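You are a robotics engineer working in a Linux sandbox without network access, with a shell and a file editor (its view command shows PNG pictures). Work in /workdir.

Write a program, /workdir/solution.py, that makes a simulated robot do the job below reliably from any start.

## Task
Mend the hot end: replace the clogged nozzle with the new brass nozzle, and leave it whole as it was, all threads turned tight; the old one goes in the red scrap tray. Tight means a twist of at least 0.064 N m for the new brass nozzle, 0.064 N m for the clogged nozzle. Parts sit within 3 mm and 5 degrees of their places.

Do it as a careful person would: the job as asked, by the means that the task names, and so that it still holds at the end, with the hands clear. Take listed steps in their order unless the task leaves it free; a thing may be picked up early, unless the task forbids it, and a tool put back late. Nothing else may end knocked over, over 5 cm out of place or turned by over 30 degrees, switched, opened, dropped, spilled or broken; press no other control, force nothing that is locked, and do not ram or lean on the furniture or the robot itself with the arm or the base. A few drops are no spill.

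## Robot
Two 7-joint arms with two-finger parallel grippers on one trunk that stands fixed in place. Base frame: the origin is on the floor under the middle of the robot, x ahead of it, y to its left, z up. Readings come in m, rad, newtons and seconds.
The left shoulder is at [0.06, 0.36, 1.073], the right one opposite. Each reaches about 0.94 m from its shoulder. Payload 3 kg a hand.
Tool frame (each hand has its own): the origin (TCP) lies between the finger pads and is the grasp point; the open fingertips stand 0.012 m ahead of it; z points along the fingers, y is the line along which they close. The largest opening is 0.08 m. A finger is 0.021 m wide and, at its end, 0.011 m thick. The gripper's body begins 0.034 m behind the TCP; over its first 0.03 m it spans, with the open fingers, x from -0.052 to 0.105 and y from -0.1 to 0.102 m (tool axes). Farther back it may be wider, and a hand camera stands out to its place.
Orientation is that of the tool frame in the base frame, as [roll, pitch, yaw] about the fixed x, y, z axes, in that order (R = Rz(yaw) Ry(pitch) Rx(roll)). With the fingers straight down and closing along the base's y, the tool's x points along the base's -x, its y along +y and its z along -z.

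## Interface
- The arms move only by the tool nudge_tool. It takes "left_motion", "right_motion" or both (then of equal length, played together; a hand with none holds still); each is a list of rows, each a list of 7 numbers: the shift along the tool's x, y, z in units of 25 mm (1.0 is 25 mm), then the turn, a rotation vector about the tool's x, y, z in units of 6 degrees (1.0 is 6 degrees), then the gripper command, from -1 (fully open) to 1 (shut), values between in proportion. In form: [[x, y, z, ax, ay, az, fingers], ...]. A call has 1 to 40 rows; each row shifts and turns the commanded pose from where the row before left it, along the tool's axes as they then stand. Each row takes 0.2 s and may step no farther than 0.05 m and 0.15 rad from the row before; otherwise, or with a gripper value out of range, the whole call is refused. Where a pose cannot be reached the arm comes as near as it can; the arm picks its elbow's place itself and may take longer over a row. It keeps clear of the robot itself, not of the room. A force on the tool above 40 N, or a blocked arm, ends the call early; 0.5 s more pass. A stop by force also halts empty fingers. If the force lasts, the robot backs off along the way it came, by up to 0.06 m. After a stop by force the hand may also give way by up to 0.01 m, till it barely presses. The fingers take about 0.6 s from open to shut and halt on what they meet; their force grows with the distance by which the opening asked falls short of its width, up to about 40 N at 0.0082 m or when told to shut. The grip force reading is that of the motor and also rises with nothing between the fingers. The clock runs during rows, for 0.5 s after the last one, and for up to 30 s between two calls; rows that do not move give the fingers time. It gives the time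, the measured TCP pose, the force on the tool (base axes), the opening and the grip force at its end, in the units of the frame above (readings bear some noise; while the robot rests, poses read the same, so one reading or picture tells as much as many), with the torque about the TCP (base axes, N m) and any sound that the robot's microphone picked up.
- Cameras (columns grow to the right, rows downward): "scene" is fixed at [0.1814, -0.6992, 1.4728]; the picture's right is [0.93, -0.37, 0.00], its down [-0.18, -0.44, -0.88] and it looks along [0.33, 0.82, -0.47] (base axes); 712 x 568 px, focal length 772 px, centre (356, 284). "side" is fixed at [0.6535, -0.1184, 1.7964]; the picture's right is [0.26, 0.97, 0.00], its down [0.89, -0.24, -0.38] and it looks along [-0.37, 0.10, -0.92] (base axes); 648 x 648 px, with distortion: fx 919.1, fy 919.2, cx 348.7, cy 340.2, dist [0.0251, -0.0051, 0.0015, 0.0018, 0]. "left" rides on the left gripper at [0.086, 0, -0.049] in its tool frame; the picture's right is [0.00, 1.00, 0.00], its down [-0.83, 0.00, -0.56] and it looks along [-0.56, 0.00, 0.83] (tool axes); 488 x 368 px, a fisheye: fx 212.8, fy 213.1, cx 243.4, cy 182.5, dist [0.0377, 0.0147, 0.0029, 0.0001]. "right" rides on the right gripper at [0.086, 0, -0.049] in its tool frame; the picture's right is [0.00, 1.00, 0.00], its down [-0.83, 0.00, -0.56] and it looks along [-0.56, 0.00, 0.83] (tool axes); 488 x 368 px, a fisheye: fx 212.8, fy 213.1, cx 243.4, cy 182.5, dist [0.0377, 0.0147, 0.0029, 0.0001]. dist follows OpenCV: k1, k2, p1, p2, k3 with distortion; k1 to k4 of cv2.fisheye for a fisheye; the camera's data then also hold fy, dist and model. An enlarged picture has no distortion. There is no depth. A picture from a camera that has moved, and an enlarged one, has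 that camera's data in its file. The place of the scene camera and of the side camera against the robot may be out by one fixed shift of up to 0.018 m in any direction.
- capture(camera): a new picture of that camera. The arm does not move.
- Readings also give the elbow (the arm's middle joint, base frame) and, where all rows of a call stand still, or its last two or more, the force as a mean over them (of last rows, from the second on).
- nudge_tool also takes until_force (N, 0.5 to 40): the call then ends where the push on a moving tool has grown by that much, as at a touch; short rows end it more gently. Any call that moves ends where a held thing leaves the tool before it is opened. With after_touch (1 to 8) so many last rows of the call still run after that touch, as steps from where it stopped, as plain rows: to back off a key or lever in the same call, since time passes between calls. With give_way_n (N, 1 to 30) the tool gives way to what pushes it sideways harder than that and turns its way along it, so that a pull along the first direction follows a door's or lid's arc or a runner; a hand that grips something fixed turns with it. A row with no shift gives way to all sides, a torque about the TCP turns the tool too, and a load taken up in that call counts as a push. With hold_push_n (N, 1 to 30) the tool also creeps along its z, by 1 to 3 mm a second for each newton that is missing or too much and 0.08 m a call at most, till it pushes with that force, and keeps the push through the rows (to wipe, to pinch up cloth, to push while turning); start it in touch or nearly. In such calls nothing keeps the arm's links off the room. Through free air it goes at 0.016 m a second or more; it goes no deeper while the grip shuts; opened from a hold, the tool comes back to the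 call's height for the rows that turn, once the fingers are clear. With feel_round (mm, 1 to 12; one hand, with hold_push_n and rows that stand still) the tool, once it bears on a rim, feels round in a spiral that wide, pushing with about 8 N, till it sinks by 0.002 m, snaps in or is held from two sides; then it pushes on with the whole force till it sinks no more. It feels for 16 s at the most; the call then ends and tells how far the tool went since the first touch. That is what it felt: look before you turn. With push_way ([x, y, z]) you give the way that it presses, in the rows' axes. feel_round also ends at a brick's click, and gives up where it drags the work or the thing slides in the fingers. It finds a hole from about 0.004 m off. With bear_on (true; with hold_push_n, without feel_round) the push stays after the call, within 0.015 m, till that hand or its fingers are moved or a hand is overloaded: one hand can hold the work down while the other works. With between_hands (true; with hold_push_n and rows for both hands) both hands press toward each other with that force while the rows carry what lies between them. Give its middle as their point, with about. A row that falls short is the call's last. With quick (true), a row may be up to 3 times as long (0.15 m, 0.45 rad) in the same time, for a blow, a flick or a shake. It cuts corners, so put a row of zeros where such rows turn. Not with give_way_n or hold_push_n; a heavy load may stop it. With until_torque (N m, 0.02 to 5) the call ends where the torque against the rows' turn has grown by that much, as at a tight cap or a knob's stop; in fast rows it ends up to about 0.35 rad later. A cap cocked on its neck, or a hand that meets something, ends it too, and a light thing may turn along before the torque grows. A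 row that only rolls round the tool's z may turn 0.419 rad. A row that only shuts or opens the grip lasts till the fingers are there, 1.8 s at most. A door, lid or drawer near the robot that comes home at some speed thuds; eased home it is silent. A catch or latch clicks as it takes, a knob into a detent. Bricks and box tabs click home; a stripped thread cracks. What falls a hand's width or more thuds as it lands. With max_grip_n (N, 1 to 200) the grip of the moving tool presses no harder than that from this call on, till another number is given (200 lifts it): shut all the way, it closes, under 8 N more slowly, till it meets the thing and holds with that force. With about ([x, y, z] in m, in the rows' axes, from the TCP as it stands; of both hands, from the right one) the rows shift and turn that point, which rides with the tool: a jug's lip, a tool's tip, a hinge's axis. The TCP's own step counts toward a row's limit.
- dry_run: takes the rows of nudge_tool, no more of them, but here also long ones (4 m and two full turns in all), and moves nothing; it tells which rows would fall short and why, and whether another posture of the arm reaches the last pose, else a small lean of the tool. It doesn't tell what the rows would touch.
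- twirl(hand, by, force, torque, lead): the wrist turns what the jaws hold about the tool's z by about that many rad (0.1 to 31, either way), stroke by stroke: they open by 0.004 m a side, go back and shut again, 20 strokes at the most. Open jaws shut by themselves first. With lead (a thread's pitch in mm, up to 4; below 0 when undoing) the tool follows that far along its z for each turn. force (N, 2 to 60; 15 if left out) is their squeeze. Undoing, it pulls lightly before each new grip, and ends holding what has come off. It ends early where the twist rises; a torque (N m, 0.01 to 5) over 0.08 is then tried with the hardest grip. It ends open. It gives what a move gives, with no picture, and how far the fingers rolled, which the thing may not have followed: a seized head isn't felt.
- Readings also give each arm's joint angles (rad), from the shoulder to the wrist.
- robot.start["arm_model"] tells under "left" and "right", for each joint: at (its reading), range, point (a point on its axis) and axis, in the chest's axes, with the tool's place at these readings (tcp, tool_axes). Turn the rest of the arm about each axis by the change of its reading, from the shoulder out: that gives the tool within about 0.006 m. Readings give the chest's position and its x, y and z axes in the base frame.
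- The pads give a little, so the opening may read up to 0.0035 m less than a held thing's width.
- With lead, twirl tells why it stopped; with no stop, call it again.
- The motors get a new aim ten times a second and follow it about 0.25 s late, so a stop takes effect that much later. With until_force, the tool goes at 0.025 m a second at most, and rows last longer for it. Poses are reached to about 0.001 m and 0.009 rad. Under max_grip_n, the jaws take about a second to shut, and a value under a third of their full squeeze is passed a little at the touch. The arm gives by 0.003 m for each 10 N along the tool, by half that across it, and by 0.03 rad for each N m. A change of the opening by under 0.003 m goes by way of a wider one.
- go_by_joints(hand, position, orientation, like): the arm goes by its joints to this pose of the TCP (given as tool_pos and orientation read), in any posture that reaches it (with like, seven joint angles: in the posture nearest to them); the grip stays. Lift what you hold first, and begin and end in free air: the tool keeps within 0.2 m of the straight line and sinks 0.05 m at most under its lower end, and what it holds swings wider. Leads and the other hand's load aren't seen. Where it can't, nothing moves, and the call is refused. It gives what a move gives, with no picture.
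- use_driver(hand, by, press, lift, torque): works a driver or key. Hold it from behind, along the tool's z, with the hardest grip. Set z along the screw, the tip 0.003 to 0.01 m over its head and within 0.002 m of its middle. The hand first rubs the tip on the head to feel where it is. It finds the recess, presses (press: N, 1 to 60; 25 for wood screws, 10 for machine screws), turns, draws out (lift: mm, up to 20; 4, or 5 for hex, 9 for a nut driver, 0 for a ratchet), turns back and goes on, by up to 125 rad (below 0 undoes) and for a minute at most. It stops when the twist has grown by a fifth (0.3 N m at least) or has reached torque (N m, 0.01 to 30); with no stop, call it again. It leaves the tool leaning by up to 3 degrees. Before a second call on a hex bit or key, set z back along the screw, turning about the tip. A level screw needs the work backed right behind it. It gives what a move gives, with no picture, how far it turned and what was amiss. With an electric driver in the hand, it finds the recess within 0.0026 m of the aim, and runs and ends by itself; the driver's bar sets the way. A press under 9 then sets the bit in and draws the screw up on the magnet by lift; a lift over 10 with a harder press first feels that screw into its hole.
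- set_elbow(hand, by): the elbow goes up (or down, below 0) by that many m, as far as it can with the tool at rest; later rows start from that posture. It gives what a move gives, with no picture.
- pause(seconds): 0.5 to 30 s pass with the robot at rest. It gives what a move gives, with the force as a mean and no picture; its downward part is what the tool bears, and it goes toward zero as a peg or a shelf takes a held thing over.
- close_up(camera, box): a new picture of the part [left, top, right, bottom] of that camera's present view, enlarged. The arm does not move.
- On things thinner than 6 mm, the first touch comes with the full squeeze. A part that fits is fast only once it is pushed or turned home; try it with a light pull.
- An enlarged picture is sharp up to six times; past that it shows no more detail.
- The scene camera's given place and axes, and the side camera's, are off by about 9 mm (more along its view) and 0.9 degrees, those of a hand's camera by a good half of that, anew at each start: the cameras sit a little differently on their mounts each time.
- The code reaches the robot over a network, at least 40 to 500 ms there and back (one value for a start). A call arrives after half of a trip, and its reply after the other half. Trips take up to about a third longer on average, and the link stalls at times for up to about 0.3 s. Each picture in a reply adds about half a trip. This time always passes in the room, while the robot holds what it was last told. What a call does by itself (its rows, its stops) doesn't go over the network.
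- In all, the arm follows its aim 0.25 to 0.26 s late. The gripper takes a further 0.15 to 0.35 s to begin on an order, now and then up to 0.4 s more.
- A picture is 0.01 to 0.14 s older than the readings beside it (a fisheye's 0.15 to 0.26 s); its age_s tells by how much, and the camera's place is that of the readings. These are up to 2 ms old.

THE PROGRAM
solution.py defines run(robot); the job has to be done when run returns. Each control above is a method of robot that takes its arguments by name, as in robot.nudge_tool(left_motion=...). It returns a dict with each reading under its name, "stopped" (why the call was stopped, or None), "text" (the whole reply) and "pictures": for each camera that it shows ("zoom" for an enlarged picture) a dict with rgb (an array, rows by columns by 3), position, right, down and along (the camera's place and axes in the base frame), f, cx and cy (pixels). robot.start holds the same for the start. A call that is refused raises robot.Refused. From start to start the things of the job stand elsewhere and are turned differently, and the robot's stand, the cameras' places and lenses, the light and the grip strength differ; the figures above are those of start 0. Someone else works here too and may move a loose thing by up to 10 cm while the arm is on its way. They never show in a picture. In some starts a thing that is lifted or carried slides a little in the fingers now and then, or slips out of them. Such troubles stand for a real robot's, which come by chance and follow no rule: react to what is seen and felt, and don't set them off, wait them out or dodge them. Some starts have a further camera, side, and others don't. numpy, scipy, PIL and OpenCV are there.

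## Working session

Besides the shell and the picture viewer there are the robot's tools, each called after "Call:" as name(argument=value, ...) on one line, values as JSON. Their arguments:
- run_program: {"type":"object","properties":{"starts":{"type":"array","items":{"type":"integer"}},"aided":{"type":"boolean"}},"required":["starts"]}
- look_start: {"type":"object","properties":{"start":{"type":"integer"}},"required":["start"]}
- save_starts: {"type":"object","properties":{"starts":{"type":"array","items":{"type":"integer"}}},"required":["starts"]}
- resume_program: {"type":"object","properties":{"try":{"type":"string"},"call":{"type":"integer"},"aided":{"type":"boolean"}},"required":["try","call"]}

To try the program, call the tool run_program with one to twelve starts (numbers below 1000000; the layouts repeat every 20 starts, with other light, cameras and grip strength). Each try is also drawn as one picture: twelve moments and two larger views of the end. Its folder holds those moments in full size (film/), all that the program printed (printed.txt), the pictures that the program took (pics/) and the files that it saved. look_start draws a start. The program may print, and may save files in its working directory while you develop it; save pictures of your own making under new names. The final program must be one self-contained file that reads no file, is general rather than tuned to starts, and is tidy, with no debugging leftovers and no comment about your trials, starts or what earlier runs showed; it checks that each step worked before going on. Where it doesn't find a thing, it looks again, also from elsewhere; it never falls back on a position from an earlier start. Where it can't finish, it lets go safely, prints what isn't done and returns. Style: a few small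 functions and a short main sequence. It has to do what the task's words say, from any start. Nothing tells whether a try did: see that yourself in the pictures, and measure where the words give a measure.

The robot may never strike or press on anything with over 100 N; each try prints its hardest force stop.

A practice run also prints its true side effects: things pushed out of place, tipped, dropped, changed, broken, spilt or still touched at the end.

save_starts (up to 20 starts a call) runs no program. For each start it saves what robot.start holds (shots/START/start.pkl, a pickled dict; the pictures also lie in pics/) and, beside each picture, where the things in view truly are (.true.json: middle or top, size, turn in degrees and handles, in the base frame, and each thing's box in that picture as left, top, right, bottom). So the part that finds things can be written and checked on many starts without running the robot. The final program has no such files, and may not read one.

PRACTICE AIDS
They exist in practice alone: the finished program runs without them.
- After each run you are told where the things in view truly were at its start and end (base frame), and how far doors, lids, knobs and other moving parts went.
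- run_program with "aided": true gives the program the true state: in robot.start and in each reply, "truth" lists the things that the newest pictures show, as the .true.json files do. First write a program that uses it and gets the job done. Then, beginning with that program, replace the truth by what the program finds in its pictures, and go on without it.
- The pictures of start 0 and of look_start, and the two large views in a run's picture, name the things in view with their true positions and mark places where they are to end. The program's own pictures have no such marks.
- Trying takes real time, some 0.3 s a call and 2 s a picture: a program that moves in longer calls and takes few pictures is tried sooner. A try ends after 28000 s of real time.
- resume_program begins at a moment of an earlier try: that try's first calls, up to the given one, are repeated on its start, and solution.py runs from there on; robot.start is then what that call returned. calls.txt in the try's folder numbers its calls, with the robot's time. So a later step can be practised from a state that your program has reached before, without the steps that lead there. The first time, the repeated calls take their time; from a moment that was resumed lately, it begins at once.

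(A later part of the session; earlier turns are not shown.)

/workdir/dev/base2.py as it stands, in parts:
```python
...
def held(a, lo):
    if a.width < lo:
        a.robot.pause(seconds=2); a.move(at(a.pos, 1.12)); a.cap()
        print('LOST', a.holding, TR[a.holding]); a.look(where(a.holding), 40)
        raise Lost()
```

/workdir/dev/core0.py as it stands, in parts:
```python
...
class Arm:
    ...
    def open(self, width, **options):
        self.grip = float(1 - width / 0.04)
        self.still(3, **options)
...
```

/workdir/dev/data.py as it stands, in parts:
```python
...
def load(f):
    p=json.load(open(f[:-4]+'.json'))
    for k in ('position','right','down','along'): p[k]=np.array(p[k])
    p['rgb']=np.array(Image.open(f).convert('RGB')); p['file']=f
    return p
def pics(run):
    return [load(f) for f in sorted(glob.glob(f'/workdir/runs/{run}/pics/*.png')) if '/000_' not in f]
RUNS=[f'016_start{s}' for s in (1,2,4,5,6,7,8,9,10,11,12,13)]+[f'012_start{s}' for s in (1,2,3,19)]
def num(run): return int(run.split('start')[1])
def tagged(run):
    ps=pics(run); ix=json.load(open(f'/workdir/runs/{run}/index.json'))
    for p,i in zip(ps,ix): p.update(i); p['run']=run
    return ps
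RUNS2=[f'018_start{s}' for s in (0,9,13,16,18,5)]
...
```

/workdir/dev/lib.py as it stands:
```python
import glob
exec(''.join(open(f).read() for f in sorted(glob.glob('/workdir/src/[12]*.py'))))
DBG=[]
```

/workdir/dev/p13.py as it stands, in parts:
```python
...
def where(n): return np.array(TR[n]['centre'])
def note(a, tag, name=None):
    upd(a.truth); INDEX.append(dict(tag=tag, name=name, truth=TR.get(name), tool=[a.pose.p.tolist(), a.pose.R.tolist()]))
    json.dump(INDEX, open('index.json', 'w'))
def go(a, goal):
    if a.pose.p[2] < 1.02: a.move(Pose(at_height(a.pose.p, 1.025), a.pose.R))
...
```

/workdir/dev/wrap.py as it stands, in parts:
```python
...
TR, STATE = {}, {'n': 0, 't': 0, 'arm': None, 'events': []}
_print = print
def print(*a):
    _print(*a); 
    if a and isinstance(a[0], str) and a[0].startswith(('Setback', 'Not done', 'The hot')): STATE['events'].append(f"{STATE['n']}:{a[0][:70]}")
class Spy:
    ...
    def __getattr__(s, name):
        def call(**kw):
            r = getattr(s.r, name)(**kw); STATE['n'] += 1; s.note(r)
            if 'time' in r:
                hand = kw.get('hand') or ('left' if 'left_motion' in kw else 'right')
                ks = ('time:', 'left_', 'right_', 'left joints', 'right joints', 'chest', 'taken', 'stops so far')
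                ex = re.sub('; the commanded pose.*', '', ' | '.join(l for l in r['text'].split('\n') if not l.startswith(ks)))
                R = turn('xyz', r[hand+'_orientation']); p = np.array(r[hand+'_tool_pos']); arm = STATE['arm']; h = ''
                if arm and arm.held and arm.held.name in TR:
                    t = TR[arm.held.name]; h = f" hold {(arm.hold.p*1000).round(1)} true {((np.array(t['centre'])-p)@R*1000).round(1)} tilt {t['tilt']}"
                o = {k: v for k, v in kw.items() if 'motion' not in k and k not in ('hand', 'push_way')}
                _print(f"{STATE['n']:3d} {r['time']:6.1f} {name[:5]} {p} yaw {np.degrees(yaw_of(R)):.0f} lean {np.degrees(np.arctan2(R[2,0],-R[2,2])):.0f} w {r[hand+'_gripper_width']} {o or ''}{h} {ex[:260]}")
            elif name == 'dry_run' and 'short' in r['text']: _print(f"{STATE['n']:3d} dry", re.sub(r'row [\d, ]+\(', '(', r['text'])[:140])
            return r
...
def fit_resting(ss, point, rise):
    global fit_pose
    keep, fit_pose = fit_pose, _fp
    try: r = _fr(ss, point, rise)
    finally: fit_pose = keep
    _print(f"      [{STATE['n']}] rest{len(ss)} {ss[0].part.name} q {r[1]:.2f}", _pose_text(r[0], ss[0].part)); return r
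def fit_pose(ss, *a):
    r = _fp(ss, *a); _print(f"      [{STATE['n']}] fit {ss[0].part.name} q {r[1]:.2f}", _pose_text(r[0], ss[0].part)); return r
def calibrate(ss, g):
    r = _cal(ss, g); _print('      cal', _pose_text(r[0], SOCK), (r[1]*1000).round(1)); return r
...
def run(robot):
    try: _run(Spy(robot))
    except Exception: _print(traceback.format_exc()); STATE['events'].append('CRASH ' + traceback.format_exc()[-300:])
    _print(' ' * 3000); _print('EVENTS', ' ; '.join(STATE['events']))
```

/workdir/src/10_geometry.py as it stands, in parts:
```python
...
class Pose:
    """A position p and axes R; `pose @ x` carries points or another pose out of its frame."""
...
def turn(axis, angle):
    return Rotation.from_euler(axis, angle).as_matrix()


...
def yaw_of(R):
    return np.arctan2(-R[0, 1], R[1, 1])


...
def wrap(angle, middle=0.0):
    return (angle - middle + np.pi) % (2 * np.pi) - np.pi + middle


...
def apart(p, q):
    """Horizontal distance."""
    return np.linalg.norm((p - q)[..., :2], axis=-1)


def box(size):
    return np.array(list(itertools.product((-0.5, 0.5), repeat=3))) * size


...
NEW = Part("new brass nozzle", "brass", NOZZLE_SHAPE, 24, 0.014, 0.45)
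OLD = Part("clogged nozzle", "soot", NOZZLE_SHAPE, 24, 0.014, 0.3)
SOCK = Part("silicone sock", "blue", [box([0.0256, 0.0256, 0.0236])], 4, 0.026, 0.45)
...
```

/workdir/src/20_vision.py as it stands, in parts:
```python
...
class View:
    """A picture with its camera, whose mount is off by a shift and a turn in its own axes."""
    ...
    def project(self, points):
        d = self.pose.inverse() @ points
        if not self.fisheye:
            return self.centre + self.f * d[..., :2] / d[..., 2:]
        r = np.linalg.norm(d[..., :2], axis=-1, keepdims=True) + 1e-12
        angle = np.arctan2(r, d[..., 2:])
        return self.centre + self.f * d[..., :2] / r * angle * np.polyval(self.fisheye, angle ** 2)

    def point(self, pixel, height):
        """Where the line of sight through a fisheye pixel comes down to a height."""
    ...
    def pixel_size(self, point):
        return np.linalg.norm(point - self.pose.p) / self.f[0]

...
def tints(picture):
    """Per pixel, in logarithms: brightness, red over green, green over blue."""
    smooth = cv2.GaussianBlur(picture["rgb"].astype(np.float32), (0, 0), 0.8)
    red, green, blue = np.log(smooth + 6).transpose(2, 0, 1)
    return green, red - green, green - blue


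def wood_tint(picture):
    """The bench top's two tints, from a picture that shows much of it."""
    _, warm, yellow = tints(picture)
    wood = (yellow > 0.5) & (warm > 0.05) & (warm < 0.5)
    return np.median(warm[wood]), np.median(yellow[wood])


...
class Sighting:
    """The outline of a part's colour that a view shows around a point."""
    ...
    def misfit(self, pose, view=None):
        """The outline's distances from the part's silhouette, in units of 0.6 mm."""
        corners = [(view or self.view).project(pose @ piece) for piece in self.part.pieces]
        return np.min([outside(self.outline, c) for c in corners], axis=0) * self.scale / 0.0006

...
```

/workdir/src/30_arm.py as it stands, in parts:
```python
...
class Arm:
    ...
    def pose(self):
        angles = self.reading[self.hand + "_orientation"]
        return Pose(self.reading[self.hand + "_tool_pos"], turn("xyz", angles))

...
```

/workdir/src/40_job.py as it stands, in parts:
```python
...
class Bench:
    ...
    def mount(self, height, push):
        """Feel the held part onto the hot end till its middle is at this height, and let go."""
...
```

View /workdir/m.png

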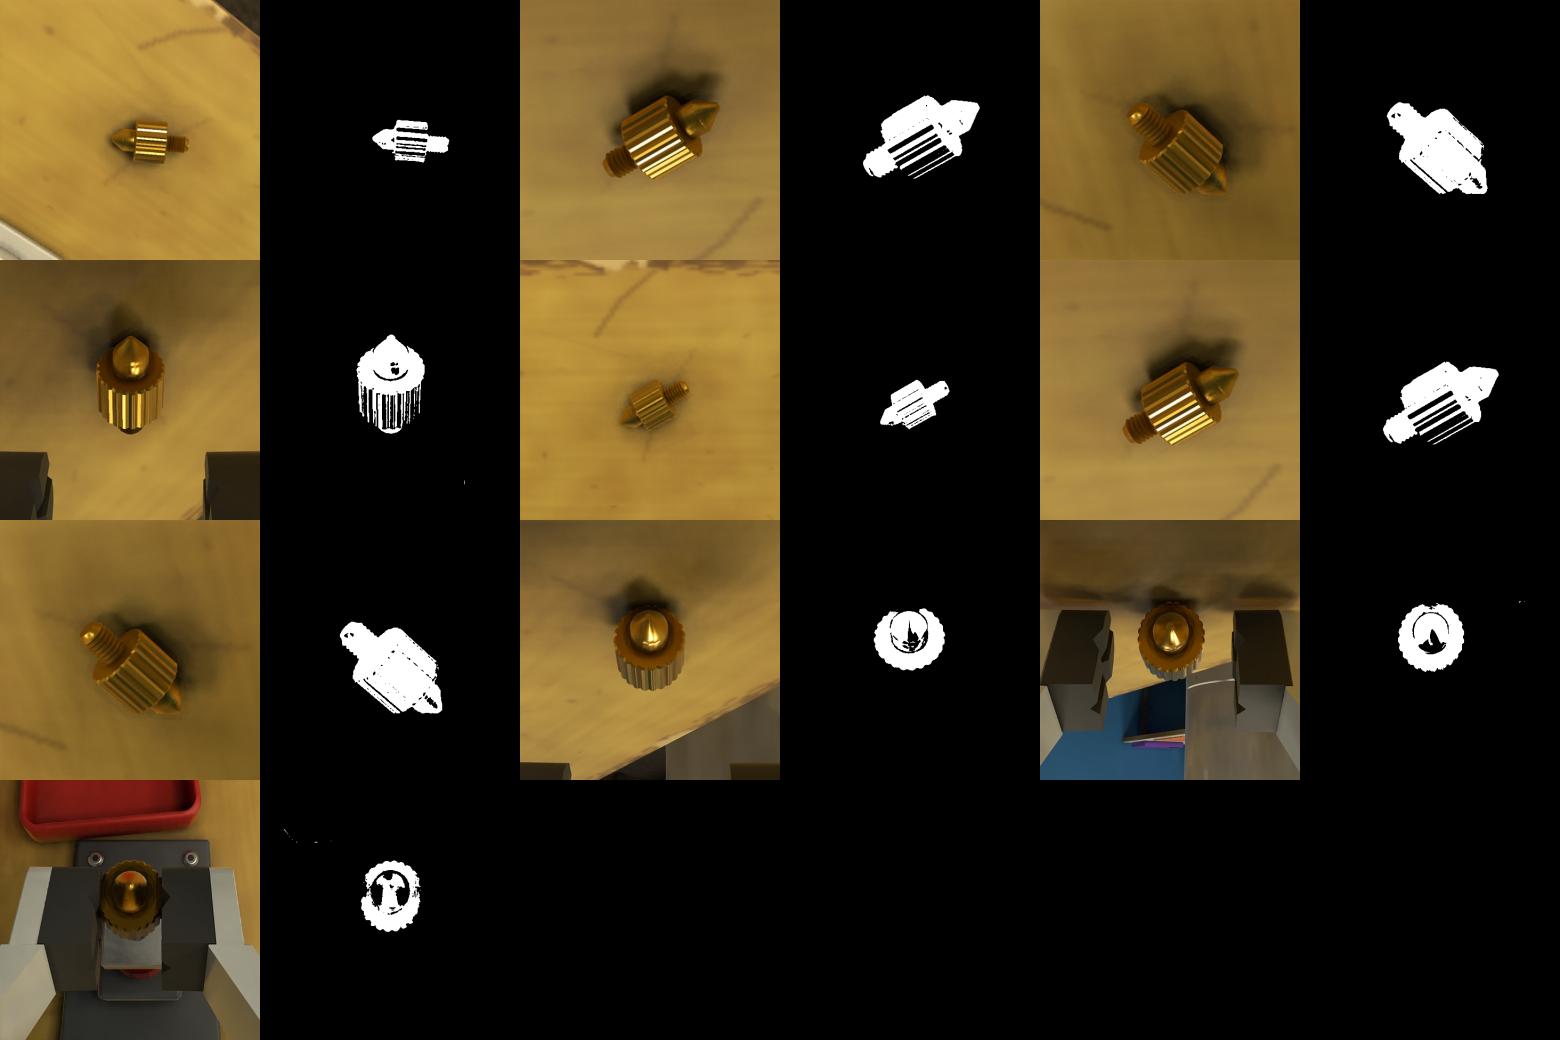

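```bash
cd /workdir; cat dev/t7.py; echo -----; cat dev/t8.py; echo; python3 - <<'EOF'
import sys; sys.path.insert(0,'dev')
from data import *
import collections
for r in RUNS2:
    ps=tagged(r); print(r, collections.Counter((p['tag'], 'z' if 'zoom' in p['file'] else 'w') for p in ps))
print({k:v for k,v in ps[30].items() if k!='rgb'})
EOF
```

```text
from data import *
from lib import *
import pickle, time
np.set_printoptions(suppress=True, precision=1, linewidth=160)
CAL={}
P={'new brass nozzle':NEW,'clogged nozzle':OLD,'silicone sock':SOCK}
for run in RUNS2:
    ps=tagged(run); wood=wood_tint(ps[0]); H=np.array(ps[0]['truth']['centre'])
    t0=time.time()
    g,q=fit_resting([Sighting(View(ps[1],np.zeros(6)),SOCK,H+[.003,.004,0],wood)],H+[.003,.004,0.0],0.05)
    S,m=calibrate([Sighting(View(p,np.zeros(6)),SOCK,g.p,wood) for p in ps if p['tag']=='cal'],Pose(g.p,turn('z',yaw_of(g.R))))
    CAL[run]=(S,m,wood); bias=S.p-H
    print(run,'wood %.2f %.2f'%wood,'first',(g.p-H)*1000,'%.2f'%q,'cal',bias*1000,'%.2f'%np.degrees(wrap(4*yaw_of(S.R))/4),'%.1fs'%(time.time()-t0))
    for tag in ('stand','newfell','sockfell','oldfell'):
        DBG.clear()
        vs=[p for p in ps if p['tag']==tag]
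        if not vs: continue
        T=vs[0]['truth']; c=np.array(T['centre'])+bias; part=P[vs[0]['name']]; line=f"  {tag} tilt {T['tilt']} yaw {T['yaw']}:"
        for k in range(0,len(vs),2 if len(vs)>4 else 1):
            pair=[vs[k],vs[(k+1)%len(vs)]]; t0=time.time()
            try:
                ss=[Sighting(View(p,m),part,c+[.002,-.002,.002],wood) for p in pair]
                g,q=fit_resting(ss,c+[.002,-.002,.002],0.01)
                if part is SOCK: DBG.clear(); g=orient_sock(g,ss[0].view); line+=str(np.round(np.array(DBG)*10,1))
                line+=f" | {(g.p-c)*1000} t{np.degrees(np.arccos(min(1,g.R[2,2]))):.0f} h{np.degrees(bearing(g.R[:,2])):.0f} q{q:.2f} "
                if part is not SOCK and DBG: st,ly=DBG[-1]; line+=f'(st{st[1]:.2f} fl{max([f[1] for f in ly if f[0].R[:,2]@g.R[:,2]<0.3]):.2f})'; DBG.clear()
            except Setback as e: line+=' | none'
        print(line)
    for tag in ('sockgrasp','newgrasp','sockheld','newheld','oldheld'):
        p=[p for p in ps if p['tag']==tag][0]; T=p['truth']; c=np.array(T['centre'])+bias; part=P[p['name']]; tool=Pose(p['tool'][0],np.array(p['tool'][1]))
        s=Sighting(View(p,m),part,c,wood)
        g,q=fit_pose([s],Pose(c+tool.R@[.0,0,-.002],turn('z',yaw_of(tool.R))),[.0002,.0002,.001,0,.01,0], tool.R) if 'held' in tag else fit_pose([s],Pose(c+[.001,.002,0],turn('z',yaw_of(tool.R))),[.003,.003,0,0,0,.1])
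        print('  ',tag,(g.p-c)@tool.R*1000,f't{np.degrees(np.arccos(min(1,g.R[2,2]))):.1f} q{q:.2f}',end=';')
    print()
pickle.dump({k:(v[0].p,v[0].R,v[1],v[2]) for k,v in CAL.items()},open('cal.pkl','wb'))
-----
from data import *
from lib import *
import pickle
CAL=pickle.load(open('cal.pkl','rb'))
P={'new brass nozzle':NEW,'clogged nozzle':OLD,'silicone sock':SOCK}
ims=[]
for run in RUNS2[:3]+RUNS2[4:]:
    ps=tagged(run); S,_,m,wood=CAL[run]
    sel=[[p for p in ps if p['tag']==t][k] for t,k in (('stand',2),('stand',3),('newgrasp',0),('newheld',0),('sockgrasp',0),('oldfell',0),('oldfell',1),('oldfell',2))]
    for p in sel:
        part=P[p['name']]; c=np.array(p['truth']['centre']); v=View(p,m); im=p['rgb'].copy()
        cv2.drawContours(im,patches(p,part.colour,wood,0.0012/v.pixel_size(c)),-1,(0,255,255),2)
        u,w=v.project(c).astype(int); h=int(1.5*radius_of(part)/v.pixel_size(c)); im=cv2.copyMakeBorder(im,300,300,300,300,0)
        ims.append(im[w+300-h:w+300+h,u+300-h:u+300+h])
sheet(ims,8,230)

018_start0 Counter({('cal', 'z'): 9, ('stand', 'z'): 6, ('newfell', 'z'): 6, ('sockfell', 'z'): 4, ('oldfell', 'z'): 3, ('first', 'w'): 1, ('firstzoom', 'z'): 1, ('stand_wide', 'w'): 1, ('sockgrasp', 'z'): 1, ('sockheld', 'z'): 1, ('sockfell_wide', 'w'): 1, ('oldheld', 'z'): 1, ('oldfell_wide', 'w'): 1, ('newgrasp', 'z'): 1, ('newheld', 'z'): 1, ('newfell_wide', 'w'): 1})
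018_start9 Counter({('cal', 'z'): 9, ('stand', 'z'): 6, ('newfell', 'z'): 6, ('sockfell', 'z'): 4, ('oldfell', 'z'): 3, ('first', 'w'): 1, ('firstzoom', 'z'): 1, ('stand_wide', 'w'): 1, ('sockgrasp', 'z'): 1, ('sockheld', 'z'): 1, ('sockfell_wide', 'w'): 1, ('oldheld', 'z'): 1, ('oldfell_wide', 'w'): 1, ('newgrasp', 'z'): 1, ('newheld', 'z'): 1, ('newfell_wide', 'w'): 1})
018_start13 Counter({('cal', 'z'): 9, ('stand', 'z'): 6, ('newfell', 'z'): 6, ('sockfell', 'z'): 4, ('oldfell', 'z'): 3, ('first', 'w'): 1, ('firstzoom', 'z'): 1, ('stand_wide', 'w'): 1, ('sockgrasp', 'z'): 1, ('sockheld', 'z'): 1, ('sockfell_wide', 'w'): 1, ('oldheld', 'z'): 1, ('oldfell_wide', 'w'): 1, ('newgrasp', 'z'): 1, ('newheld', 'z'): 1, ('newfell_wide', 'w'): 1})
018_start16 Counter({('cal', 'z'): 9, ('stand', 'z'): 6, ('newfell', 'z'): 6, ('sockfell', 'z'): 4, ('first', 'w'): 1, ('firstzoom', 'z'): 1, ('stand_wide', 'w'): 1, ('sockgrasp', 'z'): 1, ('sockheld', 'z'): 1, ('sockfell_wide', 'w'): 1, ('oldheld', 'z'): 1, ('oldfell_wide', 'w'): 1, ('newgrasp', 'z'): 1, ('newheld', 'z'): 1, ('newfell_wide', 'w'): 1})
018_start18 Counter({('cal', 'z'): 9, ('stand', 'z'): 6, ('newfell', 'z'): 6, ('sockfell', 'z'): 4, ('oldfell', 'z'): 3, ('first', 'w'): 1, ('firstzoom', 'z'): 1, ('stand_wide', 'w'): 1, ('sockgrasp', 'z'): 1, ('sockheld', 'z'): 1, ('sockfell_wide', 'w'): 1, ('oldheld', 'z'): 1, ('oldfell_wide', 'w'): 1, ('newgrasp', 'z'): 1, ('newheld', 'z'): 1, ('newfell_wide', 'w'): 1})
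018_start5 Counter({('cal', 'z'): 9, ('stand', 'z'): 6, ('newfell', 'z'): 6, ('sockfell', 'z'): 4, ('oldfell', 'z'): 3, ('first', 'w'): 1, ('firstzoom', 'z'): 1, ('stand_wide', 'w'): 1, ('sockgrasp', 'z'): 1, ('sockheld', 'z'): 1, ('sockfell_wide', 'w'): 1, ('oldheld', 'z'): 1, ('oldfell_wide', 'w'): 1, ('newgrasp', 'z'): 1, ('newheld', 'z'): 1, ('newfell_wide', 'w'): 1})
{'position': array([0.5597, 0.3722, 0.9713]), 'right': array([ 0.9027, -0.4302, -0.0018]), 'down': array([-0.3538, -0.7448,  0.5658]), 'along': array([-0.2447, -0.5101, -0.8246]), 'f': 1004.2, 'cx': 245.8, 'cy': -173.7, 'age_s': 0.207, 'file': '/workdir/runs/018_start5/pics/141_zoom.png', 'tag': 'newgrasp', 'name': 'new brass nozzle', 'truth': {'name': 'new brass nozzle', 'centre': [0.522, 0.294, 0.913], 'size': [0.014, 0.014, 0.027], 'yaw': -108.0, 'tilt': 0, 'foot_top_z': [0.9, 0.927]}, 'tool': [[0.5219, 0.2943, 0.9224], [[0.43027059157902414, 0.9026944334413834, -0.003158774473784315], [0.902691097833345, -0.4302792387871064, -0.002925501874642159], [-0.003999989333341867, -0.0015926401752804843, -0.9999907317483523]]], 'run': '018_start5'}
```

```bash
cd /workdir; cat runs/016_start4/printed.txt | cut -c1-220 | grep -v "^ *$" | tail -42 | head -36
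```

```text
 217.9 nudge [ 0.485  -0.0387  1.0001] w 0.0128 gf 21.8 in-hand [ 1.  -0.3 11.1] tilt 0 
 217.9 zoom [ 0.485  -0.0387  1.0001] w 0.0128 gf 21.8 in-hand [ 0.  -0.3 11.1] tilt 0 
 219.0 nudge [ 0.4857 -0.0394  1.0062] w 0.0128 gf 22.2 in-hand [ 0.6  0.4 11.2] tilt 1 
 219.8 nudge [ 0.4833 -0.0394  0.9956] w 0.0128 gf 22.1 in-hand [ 0.3  0.4 11.6] tilt 0 
 220.7 nudge [ 0.4853 -0.0406  0.9957] w 0.0128 gf 21.9 in-hand [ 0.3 -0.4 10.7] tilt 0 
 221.6 nudge [ 0.4846 -0.0391  0.9955] w 0.0128 gf 22.1 in-hand [ 0.6  0.1 11.5] tilt 0 
 222.7 nudge [ 0.4858 -0.0397  0.9955] w 0.0128 gf 22.1 in-hand [ 0.8 -0.4 11.5] tilt 1 
 227.9 nudge [ 0.4853 -0.04    0.9908] w 0.0128 gf 22.2 in-hand [ 0.3 -0.1 10.8] tilt 0 the right tool went since the first touch: [0.0, 0.0, -0.0001] | stopped in row 5 (right hand): it sank and bears again, or is held 
 227.9 zoom [ 0.4853 -0.04    0.9908] w 0.0128 gf 22.2 in-hand [ 0.3 -0.1 10.8] tilt 0 
 289.5 twirl [ 0.485  -0.0404  0.988 ] w 0.0215 gf 0.2 in-hand [ 0.3  0.1 11. ] tilt 0 fingers rolled: 16.755 | strokes: 6
 359.9 twirl [ 0.485  -0.0401  0.9875] w 0.0215 gf 0.1 in-hand [-0.   0.  11.5] tilt 0 fingers rolled: 10.908 | strokes: 7 | stopped: the twist at the wrist rose to the torque asked for
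 361.6 nudge [ 0.485  -0.0401  0.9875] w 0.0453 gf 0.1 
 361.6 zoom [ 0.485  -0.0401  0.9875] w 0.0453 gf 0.1 
 362.9 nudge [ 0.4849 -0.0403  1.03  ] w 0.0453 gf 0.1 
 366.2 nudge [ 0.4853 -0.0402  1.0298] w 0.0453 gf 0.1 
 367.1 nudge [ 0.4856 -0.0392  1.0108] w 0.0453 gf 0.1 
 367.1 zoom [ 0.4856 -0.0392  1.0108] w 0.0453 gf 0.1 
yaw (np.float64(0.016737861537091878), np.float64(3.159045946109736))
 368.2 nudge [ 0.4856 -0.0396  1.028 ] w 0.0453 gf 0.0 
 373.9 nudge [ 0.5759 -0.0406  1.032 ] w 0.0453 gf 0.1 
 373.9 zoom [ 0.5759 -0.0406  1.032 ] w 0.0453 gf 0.1 
 375.4 nudge [ 0.5752 -0.0404  0.9506] w 0.0453 gf 0.0 
 375.4 zoom [ 0.5752 -0.0404  0.9506] w 0.0453 gf 0.0 
 376.5 nudge [ 0.5759 -0.0385  0.9192] w 0.0453 gf 0.1 
 377.3 nudge [ 0.5767 -0.0403  0.919 ] w 0.0453 gf 0.0 
 378.2 nudge [ 0.5757 -0.0397  0.9198] w 0.0453 gf 0.1 
 379.1 nudge [ 0.5761 -0.0404  0.9184] w 0.0453 gf 0.1 
 381.5 nudge [ 0.5761 -0.0403  0.9186] w 0.0256 gf 23.4 
 383.0 nudge [ 0.5763 -0.0422  1.0284] w 0.0256 gf 23.9 in-hand [-1.3 -0.2  6.4] tilt 0 
 388.6 nudge [ 0.4857 -0.0383  1.0333] w 0.0256 gf 24.3 in-hand [-1.3  0.3  6.3] tilt 0 
 389.5 nudge [ 0.486  -0.0406  1.0149] w 0.0256 gf 23.8 in-hand [-1.  -0.4  5.9] tilt 1 
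 389.5 zoom [ 0.486  -0.0406  1.0149] w 0.0256 gf 23.8 in-hand [-1.   0.6  5.9] tilt 1 
 390.6 nudge [ 0.4827 -0.0406  1.0047] w 0.0256 gf 24.2 in-hand [-1.3 -0.3  8.7] tilt 1 
 391.6 nudge [ 0.4849 -0.0409  0.9931] w 0.0256 gf 24.0 in-hand [-1.1 -0.1  9.1] tilt 0 
 392.4 nudge [ 0.4836 -0.04    0.9931] w 0.0256 gf 24.8 in-hand [-1.5 -0.   9.1] tilt 1 
 393.3 nudge [ 0.4837 -0.0413  0.9932] w 0.0256 gf 24.2 in-hand [-1.3  0.3  9.2] tilt 0 
```

```bash
cd /workdir; python3 - <<'EOF'
p='dev/wrap.py'; s=open(p).read()
s=s.replace('''            if 'time' in r:
''','''            if name in ('capture', 'close_up'):
                arm = STATE['arm']
                INDEX.append(dict(call=STATE['n'], why=[f.name for f in traceback.extract_stack()[-6:-1]], mount=arm.mount.tolist(), held=arm.held and arm.held.name,
                                  hold=arm.held and [arm.hold.p.tolist(), arm.hold.R.tolist()], tool=[arm.pose.p.tolist(), arm.pose.R.tolist()],
                                  truth={k: TR.get(k) for k in (NEW.name, OLD.name, SOCK.name, 'red scrap tray')}))
            if 'time' in r:
''')
s=s.replace("_print = print\n","_print = print\nINDEX = []\n")
s=s.replace("    _print(' ' * 3000)","    json.dump(INDEX, open('index.json', 'w'))\n    _print(' ' * 3000)")
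open(p,'w').write(s)
EOF
cat > dev/t9.py <<'EOF'
from data import *
from lib import *
import os,sys
np.set_printoptions(suppress=True, precision=1, linewidth=160)
# wide-view recall of the new nozzle
S=[]
for run in RUNS2:
    ps=tagged(run); wood=wood_tint(ps[0])
    for p in ps:
        if p['tag'] in('stand_wide','newfell_wide'): S.append((p,np.array(p['truth']['centre']),wood))
        if p['tag']=='first': S.append((p,np.array(truth(num(run))['new brass nozzle']['centre']),wood))
ps=pics('020_start11'); D={os.path.basename(p['file']):p for p in ps}; wood=wood_tint(D['018_right.png'])
for n,p in D.items():
    if 'right' in n and 110<=int(n[:3])<=252: S.append((p,np.array([0.247,0.149,0.907]),wood))
for run in RUNS:
    ps=[p for p in pics(run) if 'zoom' not in p['file']]
    if ps: S.append((ps[0],np.array(truth(num(run))['new brass nozzle']['centre']),wood_tint(ps[0])))
def cands(p,wood,thr,amin,close):
    v=View(p,np.zeros(6)); l,w,y=tints(p)
    m=((y-wood[1]>thr)&(np.abs(w-wood[0])<0.6)).astype(np.uint8)
    m=cv2.morphologyEx(m,cv2.MORPH_CLOSE,cv2.getStructuringElement(cv2.MORPH_ELLIPSE,(close,close)))
    n,lab,st,cen=cv2.connectedComponentsWithStats(m)
    out=[]
    for k in range(1,n):
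        q=v.point(cen[k],0.912); a=st[k,4]*(v.pixel_size(q)/0.0137)**2
        if amin<a<4.5: out.append(q)
    return out
for thr,amin,close in ((.3,.15,3),(.3,.03,3),(.3,.03,9),(.22,.03,9),(.22,.08,9),(.15,.1,9)):
    hit=0;tot=0;fp=[];miss=[]
    for p,c,wood in S:
        v=View(p,np.zeros(6)); u=v.project(c)
        if not(8<u[0]<480 and 8<u[1]<300) or np.hypot(u[0]-244,u[1]-184)>235 or v.pixel_size(c)>0.0019: continue
        cs=cands(p,wood,thr,amin,close); d=np.array([apart(q,c) for q in cs]); tot+=1
        hit+=(d<0.02).any(); fp.append(((d>0.02)&(d<0.25)).sum())
        if not (d<0.02).any(): miss.append(p['file'][14:].replace('/pics',''))
    print(thr,amin,close,hit,tot,'fp',np.mean(fp).round(1),max(fp),miss[:6])
EOF
cd dev; python3 t9.py
```

```text
0.3 0.15 3 32 39 fp 1.4 6 ['020_start11/110_right.png', '020_start11/138_right.png', '020_start11/193_right.png', '020_start11/200_right.png', '020_start11/221_right.png', '016_start9/005_right.png']
0.3 0.03 3 38 39 fp 3.1 12 ['016_start9/005_right.png']
0.3 0.03 9 38 39 fp 1.7 6 ['016_start9/005_right.png']
0.22 0.03 9 39 39 fp 1.8 7 []
0.22 0.08 9 38 39 fp 1.4 4 ['016_start9/005_right.png']
0.15 0.1 9 38 39 fp 1.4 6 ['016_start9/005_right.png']
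```

```bash
cd /workdir; cat > dev/t10.py <<'EOF'
from data import *
import lib
from lib import *
import os,sys,pickle
np.set_printoptions(suppress=True, precision=1, linewidth=200)
CAL=pickle.load(open('cal.pkl','rb'))
THR=[0.3]; IN=[None]
_cm=lib.colour_mask
def cm(p,colour,wood):
    if colour!='brass': return _cm(p,colour,wood)
    l,w,y=tints(p); return ((y-wood[1]>THR[0])&(np.abs(w-wood[0])<0.6)).astype(np.uint8)
lib.colour_mask=cm
_mis=Sighting.misfit
def mis(self,pose,view=None):
    r=_mis(self,pose,view)
    if IN[0] and not getattr(self,'plain',0): r=np.where(r<0,r/np.sqrt(1+(r/IN[0])**2),r)
    return r
Sighting.misfit=mis
_match=Sighting.match
def match(self,pose):
    self.plain=1; m=_match(self,pose); self.plain=0; return m
Sighting.match=match
data=[]
for run in RUNS2:
    ps=tagged(run); S,_,m,wood=CAL[run]; bias=S-np.array(ps[0]['truth']['centre']); data.append((ps,m,wood,bias))
ps=pics('020_start11'); D={os.path.basename(p['file']):p for p in ps}; wood11=wood_tint(D['018_right.png'])
cal=[D[f'{n:03d}_zoom.png'] for n in (21,24,26,29,31,34,36,39,41)]; H=np.array([.335,.01,.972])
S11,m11=calibrate([Sighting(View(p,np.zeros(6)),SOCK,H,wood11) for p in cal],Pose(H)); c11=np.array([.247,.149,.907])+S11.p-H
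for thr,inn in ((.3,None),(.22,None),(.3,1.5),(.22,1.5),(.25,0.8),(.25,3)):
    THR[0]=thr; IN[0]=inn; E={}
    for ps,m,wood,bias in data:
        for tag in ('stand','newfell'):
            vs=[p for p in ps if p['tag']==tag]; T=vs[0]['truth']; c=np.array(T['centre'])+bias
            for k in range(0,len(vs),2):
                try:
                    g,q=fit_resting([Sighting(View(p,m),NEW,c,wood) for p in vs[k:k+2]],c+[.002,-.002,.002],0.01)
                    E.setdefault(tag,[]).append([*(g.p-c)*1000,np.degrees(np.arccos(min(1,g.R[2,2])))-T['tilt'],q*100])
                except Setback: print('none',tag)
        for tag in ('newgrasp','newheld'):
            p=[p for p in ps if p['tag']==tag][0]; c=np.array(p['truth']['centre'])+bias; tool=Pose(p['tool'][0],np.array(p['tool'][1])); s=Sighting(View(p,m),NEW,c,wood); L=turn('z',yaw_of(tool.R))
            g,q=fit_pose([s],Pose(c+[0,0,.002],L),[.0003,0,.003,0,.01,0],L) if 'held' in tag else fit_pose([s],Pose(c+[.001,.001,0],L),[.003,.003,.0002,0,0,.05])
            E.setdefault(tag,[]).append([*(g.p-c)@tool.R*1000,0,q*100])
    print('thr',thr,'in',inn)
    for k,v in E.items(): v=np.array(v); print('  ',k,'mean',v.mean(0),'maxabs',np.abs(v[:,:4]).max(0),'minq',v[:,4].min().round())
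    g,q=fit_resting([Sighting(View(D[n],m11),NEW,c11,wood11) for n in('248_zoom.png','251_zoom.png')],c11,0.01); line=f'   lying {(g.p-c11)*1000} q{q:.2f}'
    for n in ('240_zoom.png','257_zoom.png','260_zoom.png'):
        h,q=fit_pose([Sighting(View(D[n],m11),NEW,c11,wood11)],g,[.003,.003,.0002,0,0,.05]); line+=f' | {(h.p-g.p)*1000} q{q:.2f}'
    print(line)
EOF
cd dev; python3 t10.py
```

```text
thr 0.3 in None
   stand mean [ 0.1  0.1 -0.4  0.  82.1] maxabs [0.9 0.7 1.1 0. ] minq 67.0
   newfell mean [ 0.3 -0.2 -0.4 -0.  83.1] maxabs [0.8 0.8 1.2 3.3] minq 67.0
   newgrasp mean [-0.3  0.2 -0.   0.  84.6] maxabs [1.  0.6 0.  0. ] minq 79.0
   newheld mean [-0.1  0.   0.4  0.  41.1] maxabs [0.2 0.  0.6 0. ] minq 25.0
   lying [-0.3  0.4 -0.6] q0.80 | [-0.3  1.3 -0. ] q0.74 | [-1.1  3.  -0. ] q0.41 | [-1.1  3.  -0.1] q0.64
thr 0.22 in None
   stand mean [ 0.1  0.1 -0.4  0.  85.4] maxabs [0.8 0.7 1.1 0. ] minq 71.0
   newfell mean [ 0.3 -0.2 -0.3 -0.  84.5] maxabs [0.8 0.7 1.  2.7] minq 69.0
   newgrasp mean [-0.2  0.2 -0.   0.  81.7] maxabs [1.  0.6 0.1 0. ] minq 75.0
   newheld mean [-0.1  0.   0.4  0.  44.2] maxabs [0.2 0.  0.6 0. ] minq 27.0
   lying [-0.3  0.4 -0.3] q0.80 | [-0.2  1.  -0.1] q0.77 | [-0.9  2.7 -0. ] q0.42 | [-1.   2.5 -0.1] q0.64
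thr 0.3 in 1.5
   stand mean [ 0.1  0.1 -0.3  0.  82.2] maxabs [0.8 0.6 0.9 0. ] minq 67.0
   newfell mean [ 0.3 -0.2 -0.3  0.  83.1] maxabs [0.8 0.8 1.2 3.6] minq 67.0
   newgrasp mean [-0.3  0.2 -0.   0.  84.6] maxabs [1.  0.6 0.  0. ] minq 79.0
   newheld mean [-0.   0.   0.1  0.  40.8] maxabs [0.1 0.  0.4 0. ] minq 25.0
   lying [-0.3  0.4 -0.6] q0.80 | [-0.3  1.3 -0. ] q0.74 | [-1.1  2.9  0. ] q0.41 | [-1.1  2.9 -0. ] q0.64
thr 0.22 in 1.5
   stand mean [ 0.1  0.1 -0.3  0.  85.4] maxabs [0.8 0.6 0.9 0. ] minq 71.0
   newfell mean [ 0.3 -0.2 -0.3 -0.  84.5] maxabs [0.8 0.7 1.  2.9] minq 70.0
   newgrasp mean [-0.2  0.2 -0.   0.  81.7] maxabs [1.  0.6 0.1 0. ] minq 75.0
   newheld mean [-0.   0.   0.1  0.  43.9] maxabs [0.1 0.  0.4 0. ] minq 27.0
   lying [-0.2  0.4 -0.3] q0.80 | [-0.2  0.9 -0. ] q0.76 | [-0.9  2.6  0. ] q0.42 | [-1.   2.5  0. ] q0.63
thr 0.25 in 0.8
   stand mean [ 0.1  0.1 -0.3  0.  84.8] maxabs [0.8 0.6 0.9 0. ] minq 70.0
   newfell mean [ 0.3 -0.2 -0.3 -0.  83.8] maxabs [0.7 0.7 1.1 3. ] minq 69.0
   newgrasp mean [-0.2  0.2 -0.   0.  83.7] maxabs [1.  0.6 0.1 0. ] minq 80.0
   newheld mean [ 0.   0.  -0.   0.  42.6] maxabs [0.  0.  0.5 0. ] minq 27.0
   lying [-0.3  0.3 -0.4] q0.80 | [-0.2  0.9 -0. ] q0.77 | [-1.   2.7  0. ] q0.41 | [-1.   2.8  0. ] q0.63
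thr 0.25 in 3
   stand mean [ 0.1  0.1 -0.3  0.  84.8] maxabs [0.8 0.6 1.  0. ] minq 70.0
   newfell mean [ 0.3 -0.2 -0.3 -0.  83.9] maxabs [0.9 0.7 1.  2.8] minq 69.0
   newgrasp mean [-0.2  0.2 -0.   0.  83.8] maxabs [1.  0.6 0.  0. ] minq 80.0
   newheld mean [-0.1  0.   0.2  0.  43.6] maxabs [0.1 0.  0.5 0. ] minq 27.0
   lying [-0.3  0.4 -0.4] q0.80 | [-0.3  1.2 -0. ] q0.77 | [-1.   2.8  0. ] q0.42 | [-1.   2.7 -0. ] q0.64
```

```bash
cd /workdir; grep -h "first touch" runs/*/printed.txt | sed 's/.*first touch/first touch/' | sed 's/\[[^]]*\]//; s/(left hand)//; s/(right hand)//' | sort | uniq -c | sort -rn | cut -c1-420 | head -20; grep -h "feel_round" runs/020*/printed.txt | cut -c1-60,100-420
```

```text
     20 first touch:  | stopped in row 5 : it sank and bears again, or is held from two sides
     16 first touch:  | heard: snap | stopped in row 5 : it sank and bears again, or is held from two sides
      5 first touch:  | heard: snap | stopped in row 5 : it sank and bears again, or is held from two sides; the commanded pose is now the measured one
      2 first touch:  | stopped in row 5 : it sank and bears again, or is held from two sides; the commanded pose is now the measured one
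      1 first touch: 
105  278.8 nudge [0.3347 0.0599 0.9866] yaw 45 lean -10 w 0.} hold [ 0.8 -0.   8.1] true [ 0.9 -0.1  6.5] tilt 0 the right tool went since the first touch: [0.0, 0.0, 0.0] | stopped in row 5 (right hand): it sank and bears again, or is held from two sides
146  442.8 nudge [0.3352 0.0599 0.9804] yaw -0 lean 0 w 0.02hold [-0.6  0.   6.2] true [0.2 0.1 8.4] tilt 0 the right tool went since the first touch: [0.0002, 0.0003, -0.0006] | heard: snap | stopped in row 5 (right hand): it sank and bears again, or is held from two sides
155  460.6 nudge [0.3348 0.0598 0.9802] yaw -0 lean 0 w 0.02hold [-0.6 -0.   9.4] true [-0.2  0.2  8.2] tilt 0 the right tool went since the first touch: [-0.0008, 0.0006, -0.011]
242  471.0 nudge [0.3351 0.0166 0.9855] yaw 90 lean 62 w 0.0 hold [-6.8 -0.  12.6] true [-1.8  0.1  8.4] tilt 0 the right tool went since the first touch: [0.0001, -0.0018, -0.0035] | stopped in row 5 (right hand): it sank and bears again, or is held from two sides
283  638.4 nudge [0.3361 0.0099 0.9779] yaw -0 lean -0 w 0.0 hold [0.8 0.  6.5] true [1.1 0.1 5.9] tilt 0 the right tool went since the first touch: [0.0002, 0.0001, -0.0007] | heard: snap | stopped in row 5 (right hand): it sank and bears again, or is held from two sides
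104  279.9 nudge [0.435 0.06  0.99 ] yaw -75 lean 42 w 0.012old [-8.2 -0.   8.6] true [-6.7  0.   7.4] tilt 0 the left tool went since the first touch: [0.0, 0.0, 0.0] | stopped in row 5 (left hand): it sank and bears again, or is held from two sides
151  462.5 nudge [0.4353 0.0598 0.9782] yaw 0 lean 0 w 0.025old [-0.2 -0.   5.7] true [0.3 0.2 6.2] tilt 0 the left tool went since the first touch: [0.0002, -0.0002, -0.0007] | heard: snap | stopped in row 5 (left hand): it sank and bears again, or is held from two sides
107  273.4 nudge [0.3359 0.06   0.9858] yaw -0 lean 1 w 0.01hold [0.  0.  5.9] true [0.8 0.  5.8] tilt 0 the left tool went since the first touch: [-0.0002, -0.0011, -0.0029] | stopped in row 5 (left hand): it sank and bears again, or is held from two sides
149  458.3 nudge [0.3347 0.06   0.9778] yaw -1 lean 0 w 0.02hold [-0.  -0.   5.4] true [-0.3  0.   5.8] tilt 0 the left tool went since the first touch: [-0.0009, -0.0013, -0.0109] | heard: snap | stopped in row 5 (left hand): it sank and bears again, or is held from two sides
```

```bash
cd /workdir; cut -c1-260 runs/020_start1/printed.txt | tail -42 | head -40; cut -c1-200 runs/020_start1/printed.txt | grep -n -A14 "rest2 new"; grep -a -n "Setback\|dry" runs/020_start{1,7,19}/printed.txt | cut -c1-200
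```

```text
117  402.5 nudge [0.3346 0.0596 0.9858] yaw 45 lean 0 w 0.0306 {'max_grip_n': 200} 
      [118] fit new brass nozzle q 0.62 [0.3353 0.0595 0.9743] tilt 0 head 0 yaw -0.1 err [ 0.3 -0.5 -1.7] (true tilt 0 yaw -54.0)
119  404.1 nudge [0.3344 0.0598 1.0111] yaw 45 lean 0 w 0.0306  
120  406.5 nudge [0.4502 0.0591 1.1487] yaw 0 lean 0 w 0.0306  
      [122] rest1 silicone sock q 0.97 [0.4504 0.0587 0.9092] tilt 0 head -97 yaw -14.4 err [ 1.4 -0.3 -2.8] (true tilt 0 yaw 75.0)
123  411.8 nudge [0.4504 0.0583 1.0124] yaw 140 lean 0 w 0.0306  
126  415.3 nudge [0.4502 0.0585 1.012 ] yaw -140 lean 0 w 0.0306  
      [128] rest2 silicone sock q 0.88 [0.4492 0.0587 0.911 ] tilt 0 head 27 yaw -14.7 err [ 0.2 -0.3 -1. ] (true tilt 0 yaw 75.0)
      [128] fit silicone sock q 0.89 [0.4492 0.0587 0.911 ] tilt 0 head 29 yaw -14.6 err [ 0.2 -0.3 -1. ] (true tilt 0 yaw 75.0)
130  417.8 nudge [0.4502 0.0585 1.012 ] yaw -140 lean 0 w 0.0384 {'max_grip_n': 200} 
131  420.4 nudge [0.4491 0.0587 1.0116] yaw 166 lean 0 w 0.0384  
132  421.8 nudge [0.4496 0.0594 0.9471] yaw 166 lean 0 w 0.0384  
      [133] fit silicone sock q 0.96 [0.4491 0.0587 0.9109] tilt 0 head 29 yaw 165.8 err [ 0.1 -0.3 -1.1] (true tilt 0 yaw 75.0)
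134  423.9 nudge [0.4485 0.0583 0.9181] yaw 165 lean 0 w 0.0384 {'until_force': 3} 
135  425.1 nudge [0.4494 0.0587 0.917 ] yaw 166 lean 0 w 0.0384  
      [136] fit silicone sock q 0.95 [0.4487 0.0589 0.9108] tilt 0 head 29 yaw 165.8 err [-0.3 -0.1 -1.2] (true tilt 0 yaw 75.0)
137  427.1 nudge [0.4494 0.0587 0.917 ] yaw 166 lean 0 w 0.0252 {'max_grip_n': 30} 
139  429.6 nudge [0.4496 0.0584 1.0179] yaw 166 lean 0 w 0.0252  hold [-0.7 -0.   6.2] true [0.5 0.3 4.9] tilt 0 
140  435.2 nudge [0.3346 0.059  1.0168] yaw 0 lean 0 w 0.0252  hold [-0.7 -0.   6.2] true [-0.4  0.   4.8] tilt 0 
141  436.4 nudge [0.3341 0.0598 1.0141] yaw -0 lean 0 w 0.0252  hold [-0.7 -0.   6.2] true [0.1 0.2 5.1] tilt 0 
      [142] fit silicone sock q 0.68 [0.3347 0.0598 1.0079] tilt 0 head 114 yaw -0.3 err [ 0.7 -0.2 -1.1] (true tilt 0 yaw -90.0)
143  438.1 nudge [0.3349 0.0608 0.9914] yaw 0 lean 1 w 0.0252 {'until_force': 3} hold [-0.6  0.   6.2] true [-0.1  0.2  4.4] tilt 1 
144  439.3 nudge [0.3346 0.0582 0.9912] yaw -0 lean 0 w 0.0252  hold [-0.6  0.   6.2] true [-0.4 -0.2  8.2] tilt 0 
145  440.5 nudge [0.3348 0.0595 0.9913] yaw -0 lean 0 w 0.0252  hold [-0.6  0.   6.2] true [-0.2  0.5  8.3] tilt 0 
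146  442.8 nudge [0.3352 0.0599 0.9804] yaw -0 lean 0 w 0.0252 {'hold_push_n': 8, 'feel_round': 2} hold [-0.6  0.   6.2] true [0.2 0.1 8.4] tilt 0 the right tool went since the first touch: [0.0002, 0.0003, -0.0006] | heard: snap | stopped in row 5 (right hand
147  444.4 nudge [0.3351 0.0601 1.0175] yaw -0 lean 0 w 0.0252  hold [-0.6  0.   6.2] true [ 0.  -0.1  8.5] tilt 0 heard: pop
148  445.6 nudge [0.3348 0.0593 1.0176] yaw -0 lean 0 w 0.0252  hold [-0.6  0.   6.2] true [-0.2 -0.3  8.6] tilt 0 
149  446.8 nudge [0.3348 0.0597 1.0131] yaw 0 lean 0 w 0.0252  hold [-0.6  0.   6.2] true [-0.3  0.3  8.1] tilt 0 
      [150] fit silicone sock q 0.73 [0.3353 0.0597 1.0037] tilt 0 head -55 yaw 0.1 err [ 0.3 -0.3 -1.3] (true tilt 0 yaw -90.0)
151  448.4 nudge [0.3347 0.0594 0.9943] yaw 0 lean 0 w 0.0252 {'until_force': 3} hold [-0.6 -0.   9.4] true [-0.4 -0.4  8.3] tilt 0 
152  449.6 nudge [0.3346 0.0594 0.9943] yaw -0 lean 0 w 0.0252  hold [-0.6 -0.   9.4] true [-0.4 -0.4  8.3] tilt 0 
153  450.8 nudge [0.3362 0.059  0.9944] yaw 0 lean 0 w 0.0252  hold [-0.6 -0.   9.4] true [ 0.1 -0.   8.4] tilt 0 
154  452.0 nudge [0.3351 0.0593 0.9943] yaw 0 lean 0 w 0.0252  hold [-0.6 -0.   9.4] true [ 0.  -0.3  8.3] tilt 0 
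155  460.6 nudge [0.3348 0.0598 0.9802] yaw -0 lean 0 w 0.0252 {'hold_push_n': 8, 'feel_round': 2} hold [-0.6 -0.   9.4] true [-0.2  0.2  8.2] tilt 0 the right tool went since the first touch: [-0.0008, 0.0006, -0.011]
156  462.6 nudge [0.3347 0.0597 0.9803] yaw -0 lean 0 w 0.0371 {'max_grip_n': 200} 
157  464.1 nudge [0.3339 0.0591 1.0089] yaw -0 lean 0 w 0.0371  
158  467.7 nudge [0.3358 0.0593 1.0158] yaw 94 lean 0 w 0.0371  
      [159] fit silicone sock q 0.96 [0.3351 0.0595 0.9709] tilt 0 head 0 yaw 0.1 err [ 0.1 -0.5 -1.1] (true tilt 0 yaw -90.0)
160  471.5 nudge [0.3355 0.0591 1.1997] yaw -0 lean -0 w 0.0371  
The hot end is mended.
67:      [90] rest2 new brass nozzle q 0.90 [0.2741 0.035  0.9121] tilt 0 head 0 yaw -0.0 err [ 0.1 -1.  -0.9] (true tilt 0 yaw -84.0)
68- 92  258.8 nudge [0.2755 0.0349 1.0116] yaw 63 lean -0 w 0.0264 {'max_grip_n': 200} 
69- 93  261.4 nudge [0.2746 0.0353 1.0138] yaw 15 lean -10 w 0.0264  
70- 94  262.8 nudge [0.2739 0.0358 0.9507] yaw 15 lean -10 w 0.0264  
71-      [95] fit new brass nozzle q 0.81 [0.2742 0.0353 0.9121] tilt 0 head 0 yaw -0.2 err [ 0.2 -0.7 -0.9] (true tilt 0 yaw -84.0)
72- 96  264.9 nudge [0.274  0.0345 0.9193] yaw 15 lean -10 w 0.0264 {'until_force': 3} 
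73- 97  266.1 nudge [0.2739 0.0351 0.9203] yaw 15 lean -10 w 0.0264  
74-      [98] fit new brass nozzle q 0.87 [0.2744 0.0352 0.9121] tilt 0 head 0 yaw 0.3 err [ 0.4 -0.8 -0.9] (true tilt 0 yaw -84.0)
75- 99  268.3 nudge [0.2739 0.0351 0.9203] yaw 15 lean -10 w 0.0125 {'max_grip_n': 30} 
76-101  270.7 nudge [0.274  0.0355 1.0208] yaw 15 lean -10 w 0.0125  hold [ 0.9 -0.   8.2] true [1.  0.5 6.7] tilt 0 
77-102  272.7 nudge [0.335  0.0591 1.0233] yaw 45 lean -10 w 0.0125  hold [ 0.9 -0.   8.2] true [ 1.2 -0.1  6.2] tilt 0 
78-      [103] fit new brass nozzle q 0.26 [0.3355 0.0596 1.0152] tilt 0 head 80 yaw 30.1 err [ 0.5  0.6 -1.8] (true tilt 0 yaw -55.0)
79-104  274.7 nudge [0.335  0.0588 0.9951] yaw 45 lean -10 w 0.0125 {'until_force': 3} hold [ 0.8 -0.   8.1] true [0.9 0.1 6. ] tilt 0 
80-105  278.8 nudge [0.3347 0.0599 0.9866] yaw 45 lean -10 w 0.0124 {'hold_push_n': 5, 'feel_round': 2} hold [ 0.8 -0.   8.1] true [ 0.9 -0.1  6.5] tilt 0 the right tool went since the first touch: [0.0,
81-106  280.4 nudge [0.3347 0.0599 0.9866] yaw 45 lean -10 w 0.0266 {'max_grip_n': 200} 
```

```bash
cd /workdir; cat > dev/t11.py <<'EOF'
from data import *
import lib
from lib import *
import os,sys,pickle
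np.set_printoptions(suppress=True, precision=2, linewidth=200)
sets=[]
for run in RUNS2:
    ps=tagged(run); sets.append(([p for p in ps if p['tag']=='cal'],wood_tint(ps[0]),np.array(ps[0]['truth']['centre'])))
for s in (1,7,19,11):
    ps=pics(f'020_start{s}'); k=next(i for i in range(len(ps)) if all('zoom' in p['file'] for p in ps[i:i+10]))
    sets.append((ps[k+1:k+10],wood_tint(ps[k-1]),np.array(truth(s)['silicone sock']['centre'])))
def rbox(sx,sz,r):
    c=box([sx-2*r,sx-2*r,sz-2*r]); d=np.array([v for v in itertools.product((-1,0,1),repeat=3) if any(v)],float); d/=np.linalg.norm(d,axis=1,keepdims=True)
    return np.array([p+r*v for p in c for v in d if (v*p>=0).all()])
for name,shape in (('cur',box([.0256,.0256,.0236])),('26',box([.026,.026,.024])),('252',box([.0252,.0252,.0232])),('r1',rbox(.026,.024,.001)),('r2',rbox(.026,.024,.002)),('h',box([.0256,.0256,.0226]))):
    part=SOCK._replace(pieces=[shape]); E=[]
    for cal,wood,H in sets:
        ss=[Sighting(View(p,np.zeros(6)),part,H,wood) for p in cal]; S,m=calibrate(ss,Pose(H))
        for s in ss: s.view=View(s.view.picture,m)
        E.append([*(S.p-H)*1000,*m[:3]*1000,np.mean([np.abs(s.misfit(S)).mean() for s in ss])])
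    E=np.array(E); print(name,E.mean(0),E.std(0))
EOF
cd dev; python3 t11.py
```

```text
cur [ 0.16  0.11 -0.23  0.3   0.15 -0.84  0.21] [0.35 0.5  0.38 2.99 3.52 4.65 0.04]
26 [ 0.16  0.1  -0.5   0.36  0.21 -1.27  0.41] [0.4  0.51 0.33 3.02 3.52 4.69 0.06]
252 [ 0.17  0.12  0.06  0.19  0.09 -0.41  0.35] [0.31 0.51 0.44 2.93 3.52 4.64 0.04]
r1 [ 0.18  0.11 -0.4   0.14 -0.09 -0.58  0.25] [0.36 0.51 0.42 2.92 3.54 4.67 0.03]
r2 [ 0.21  0.08 -0.25 -0.14 -0.48  0.16  0.53] [0.32 0.52 0.6  2.89 3.51 4.64 0.04]
h [ 0.17  0.11  0.04  0.29  0.   -0.64  0.3 ] [0.33 0.5  0.42 2.97 3.51 4.67 0.03]
```

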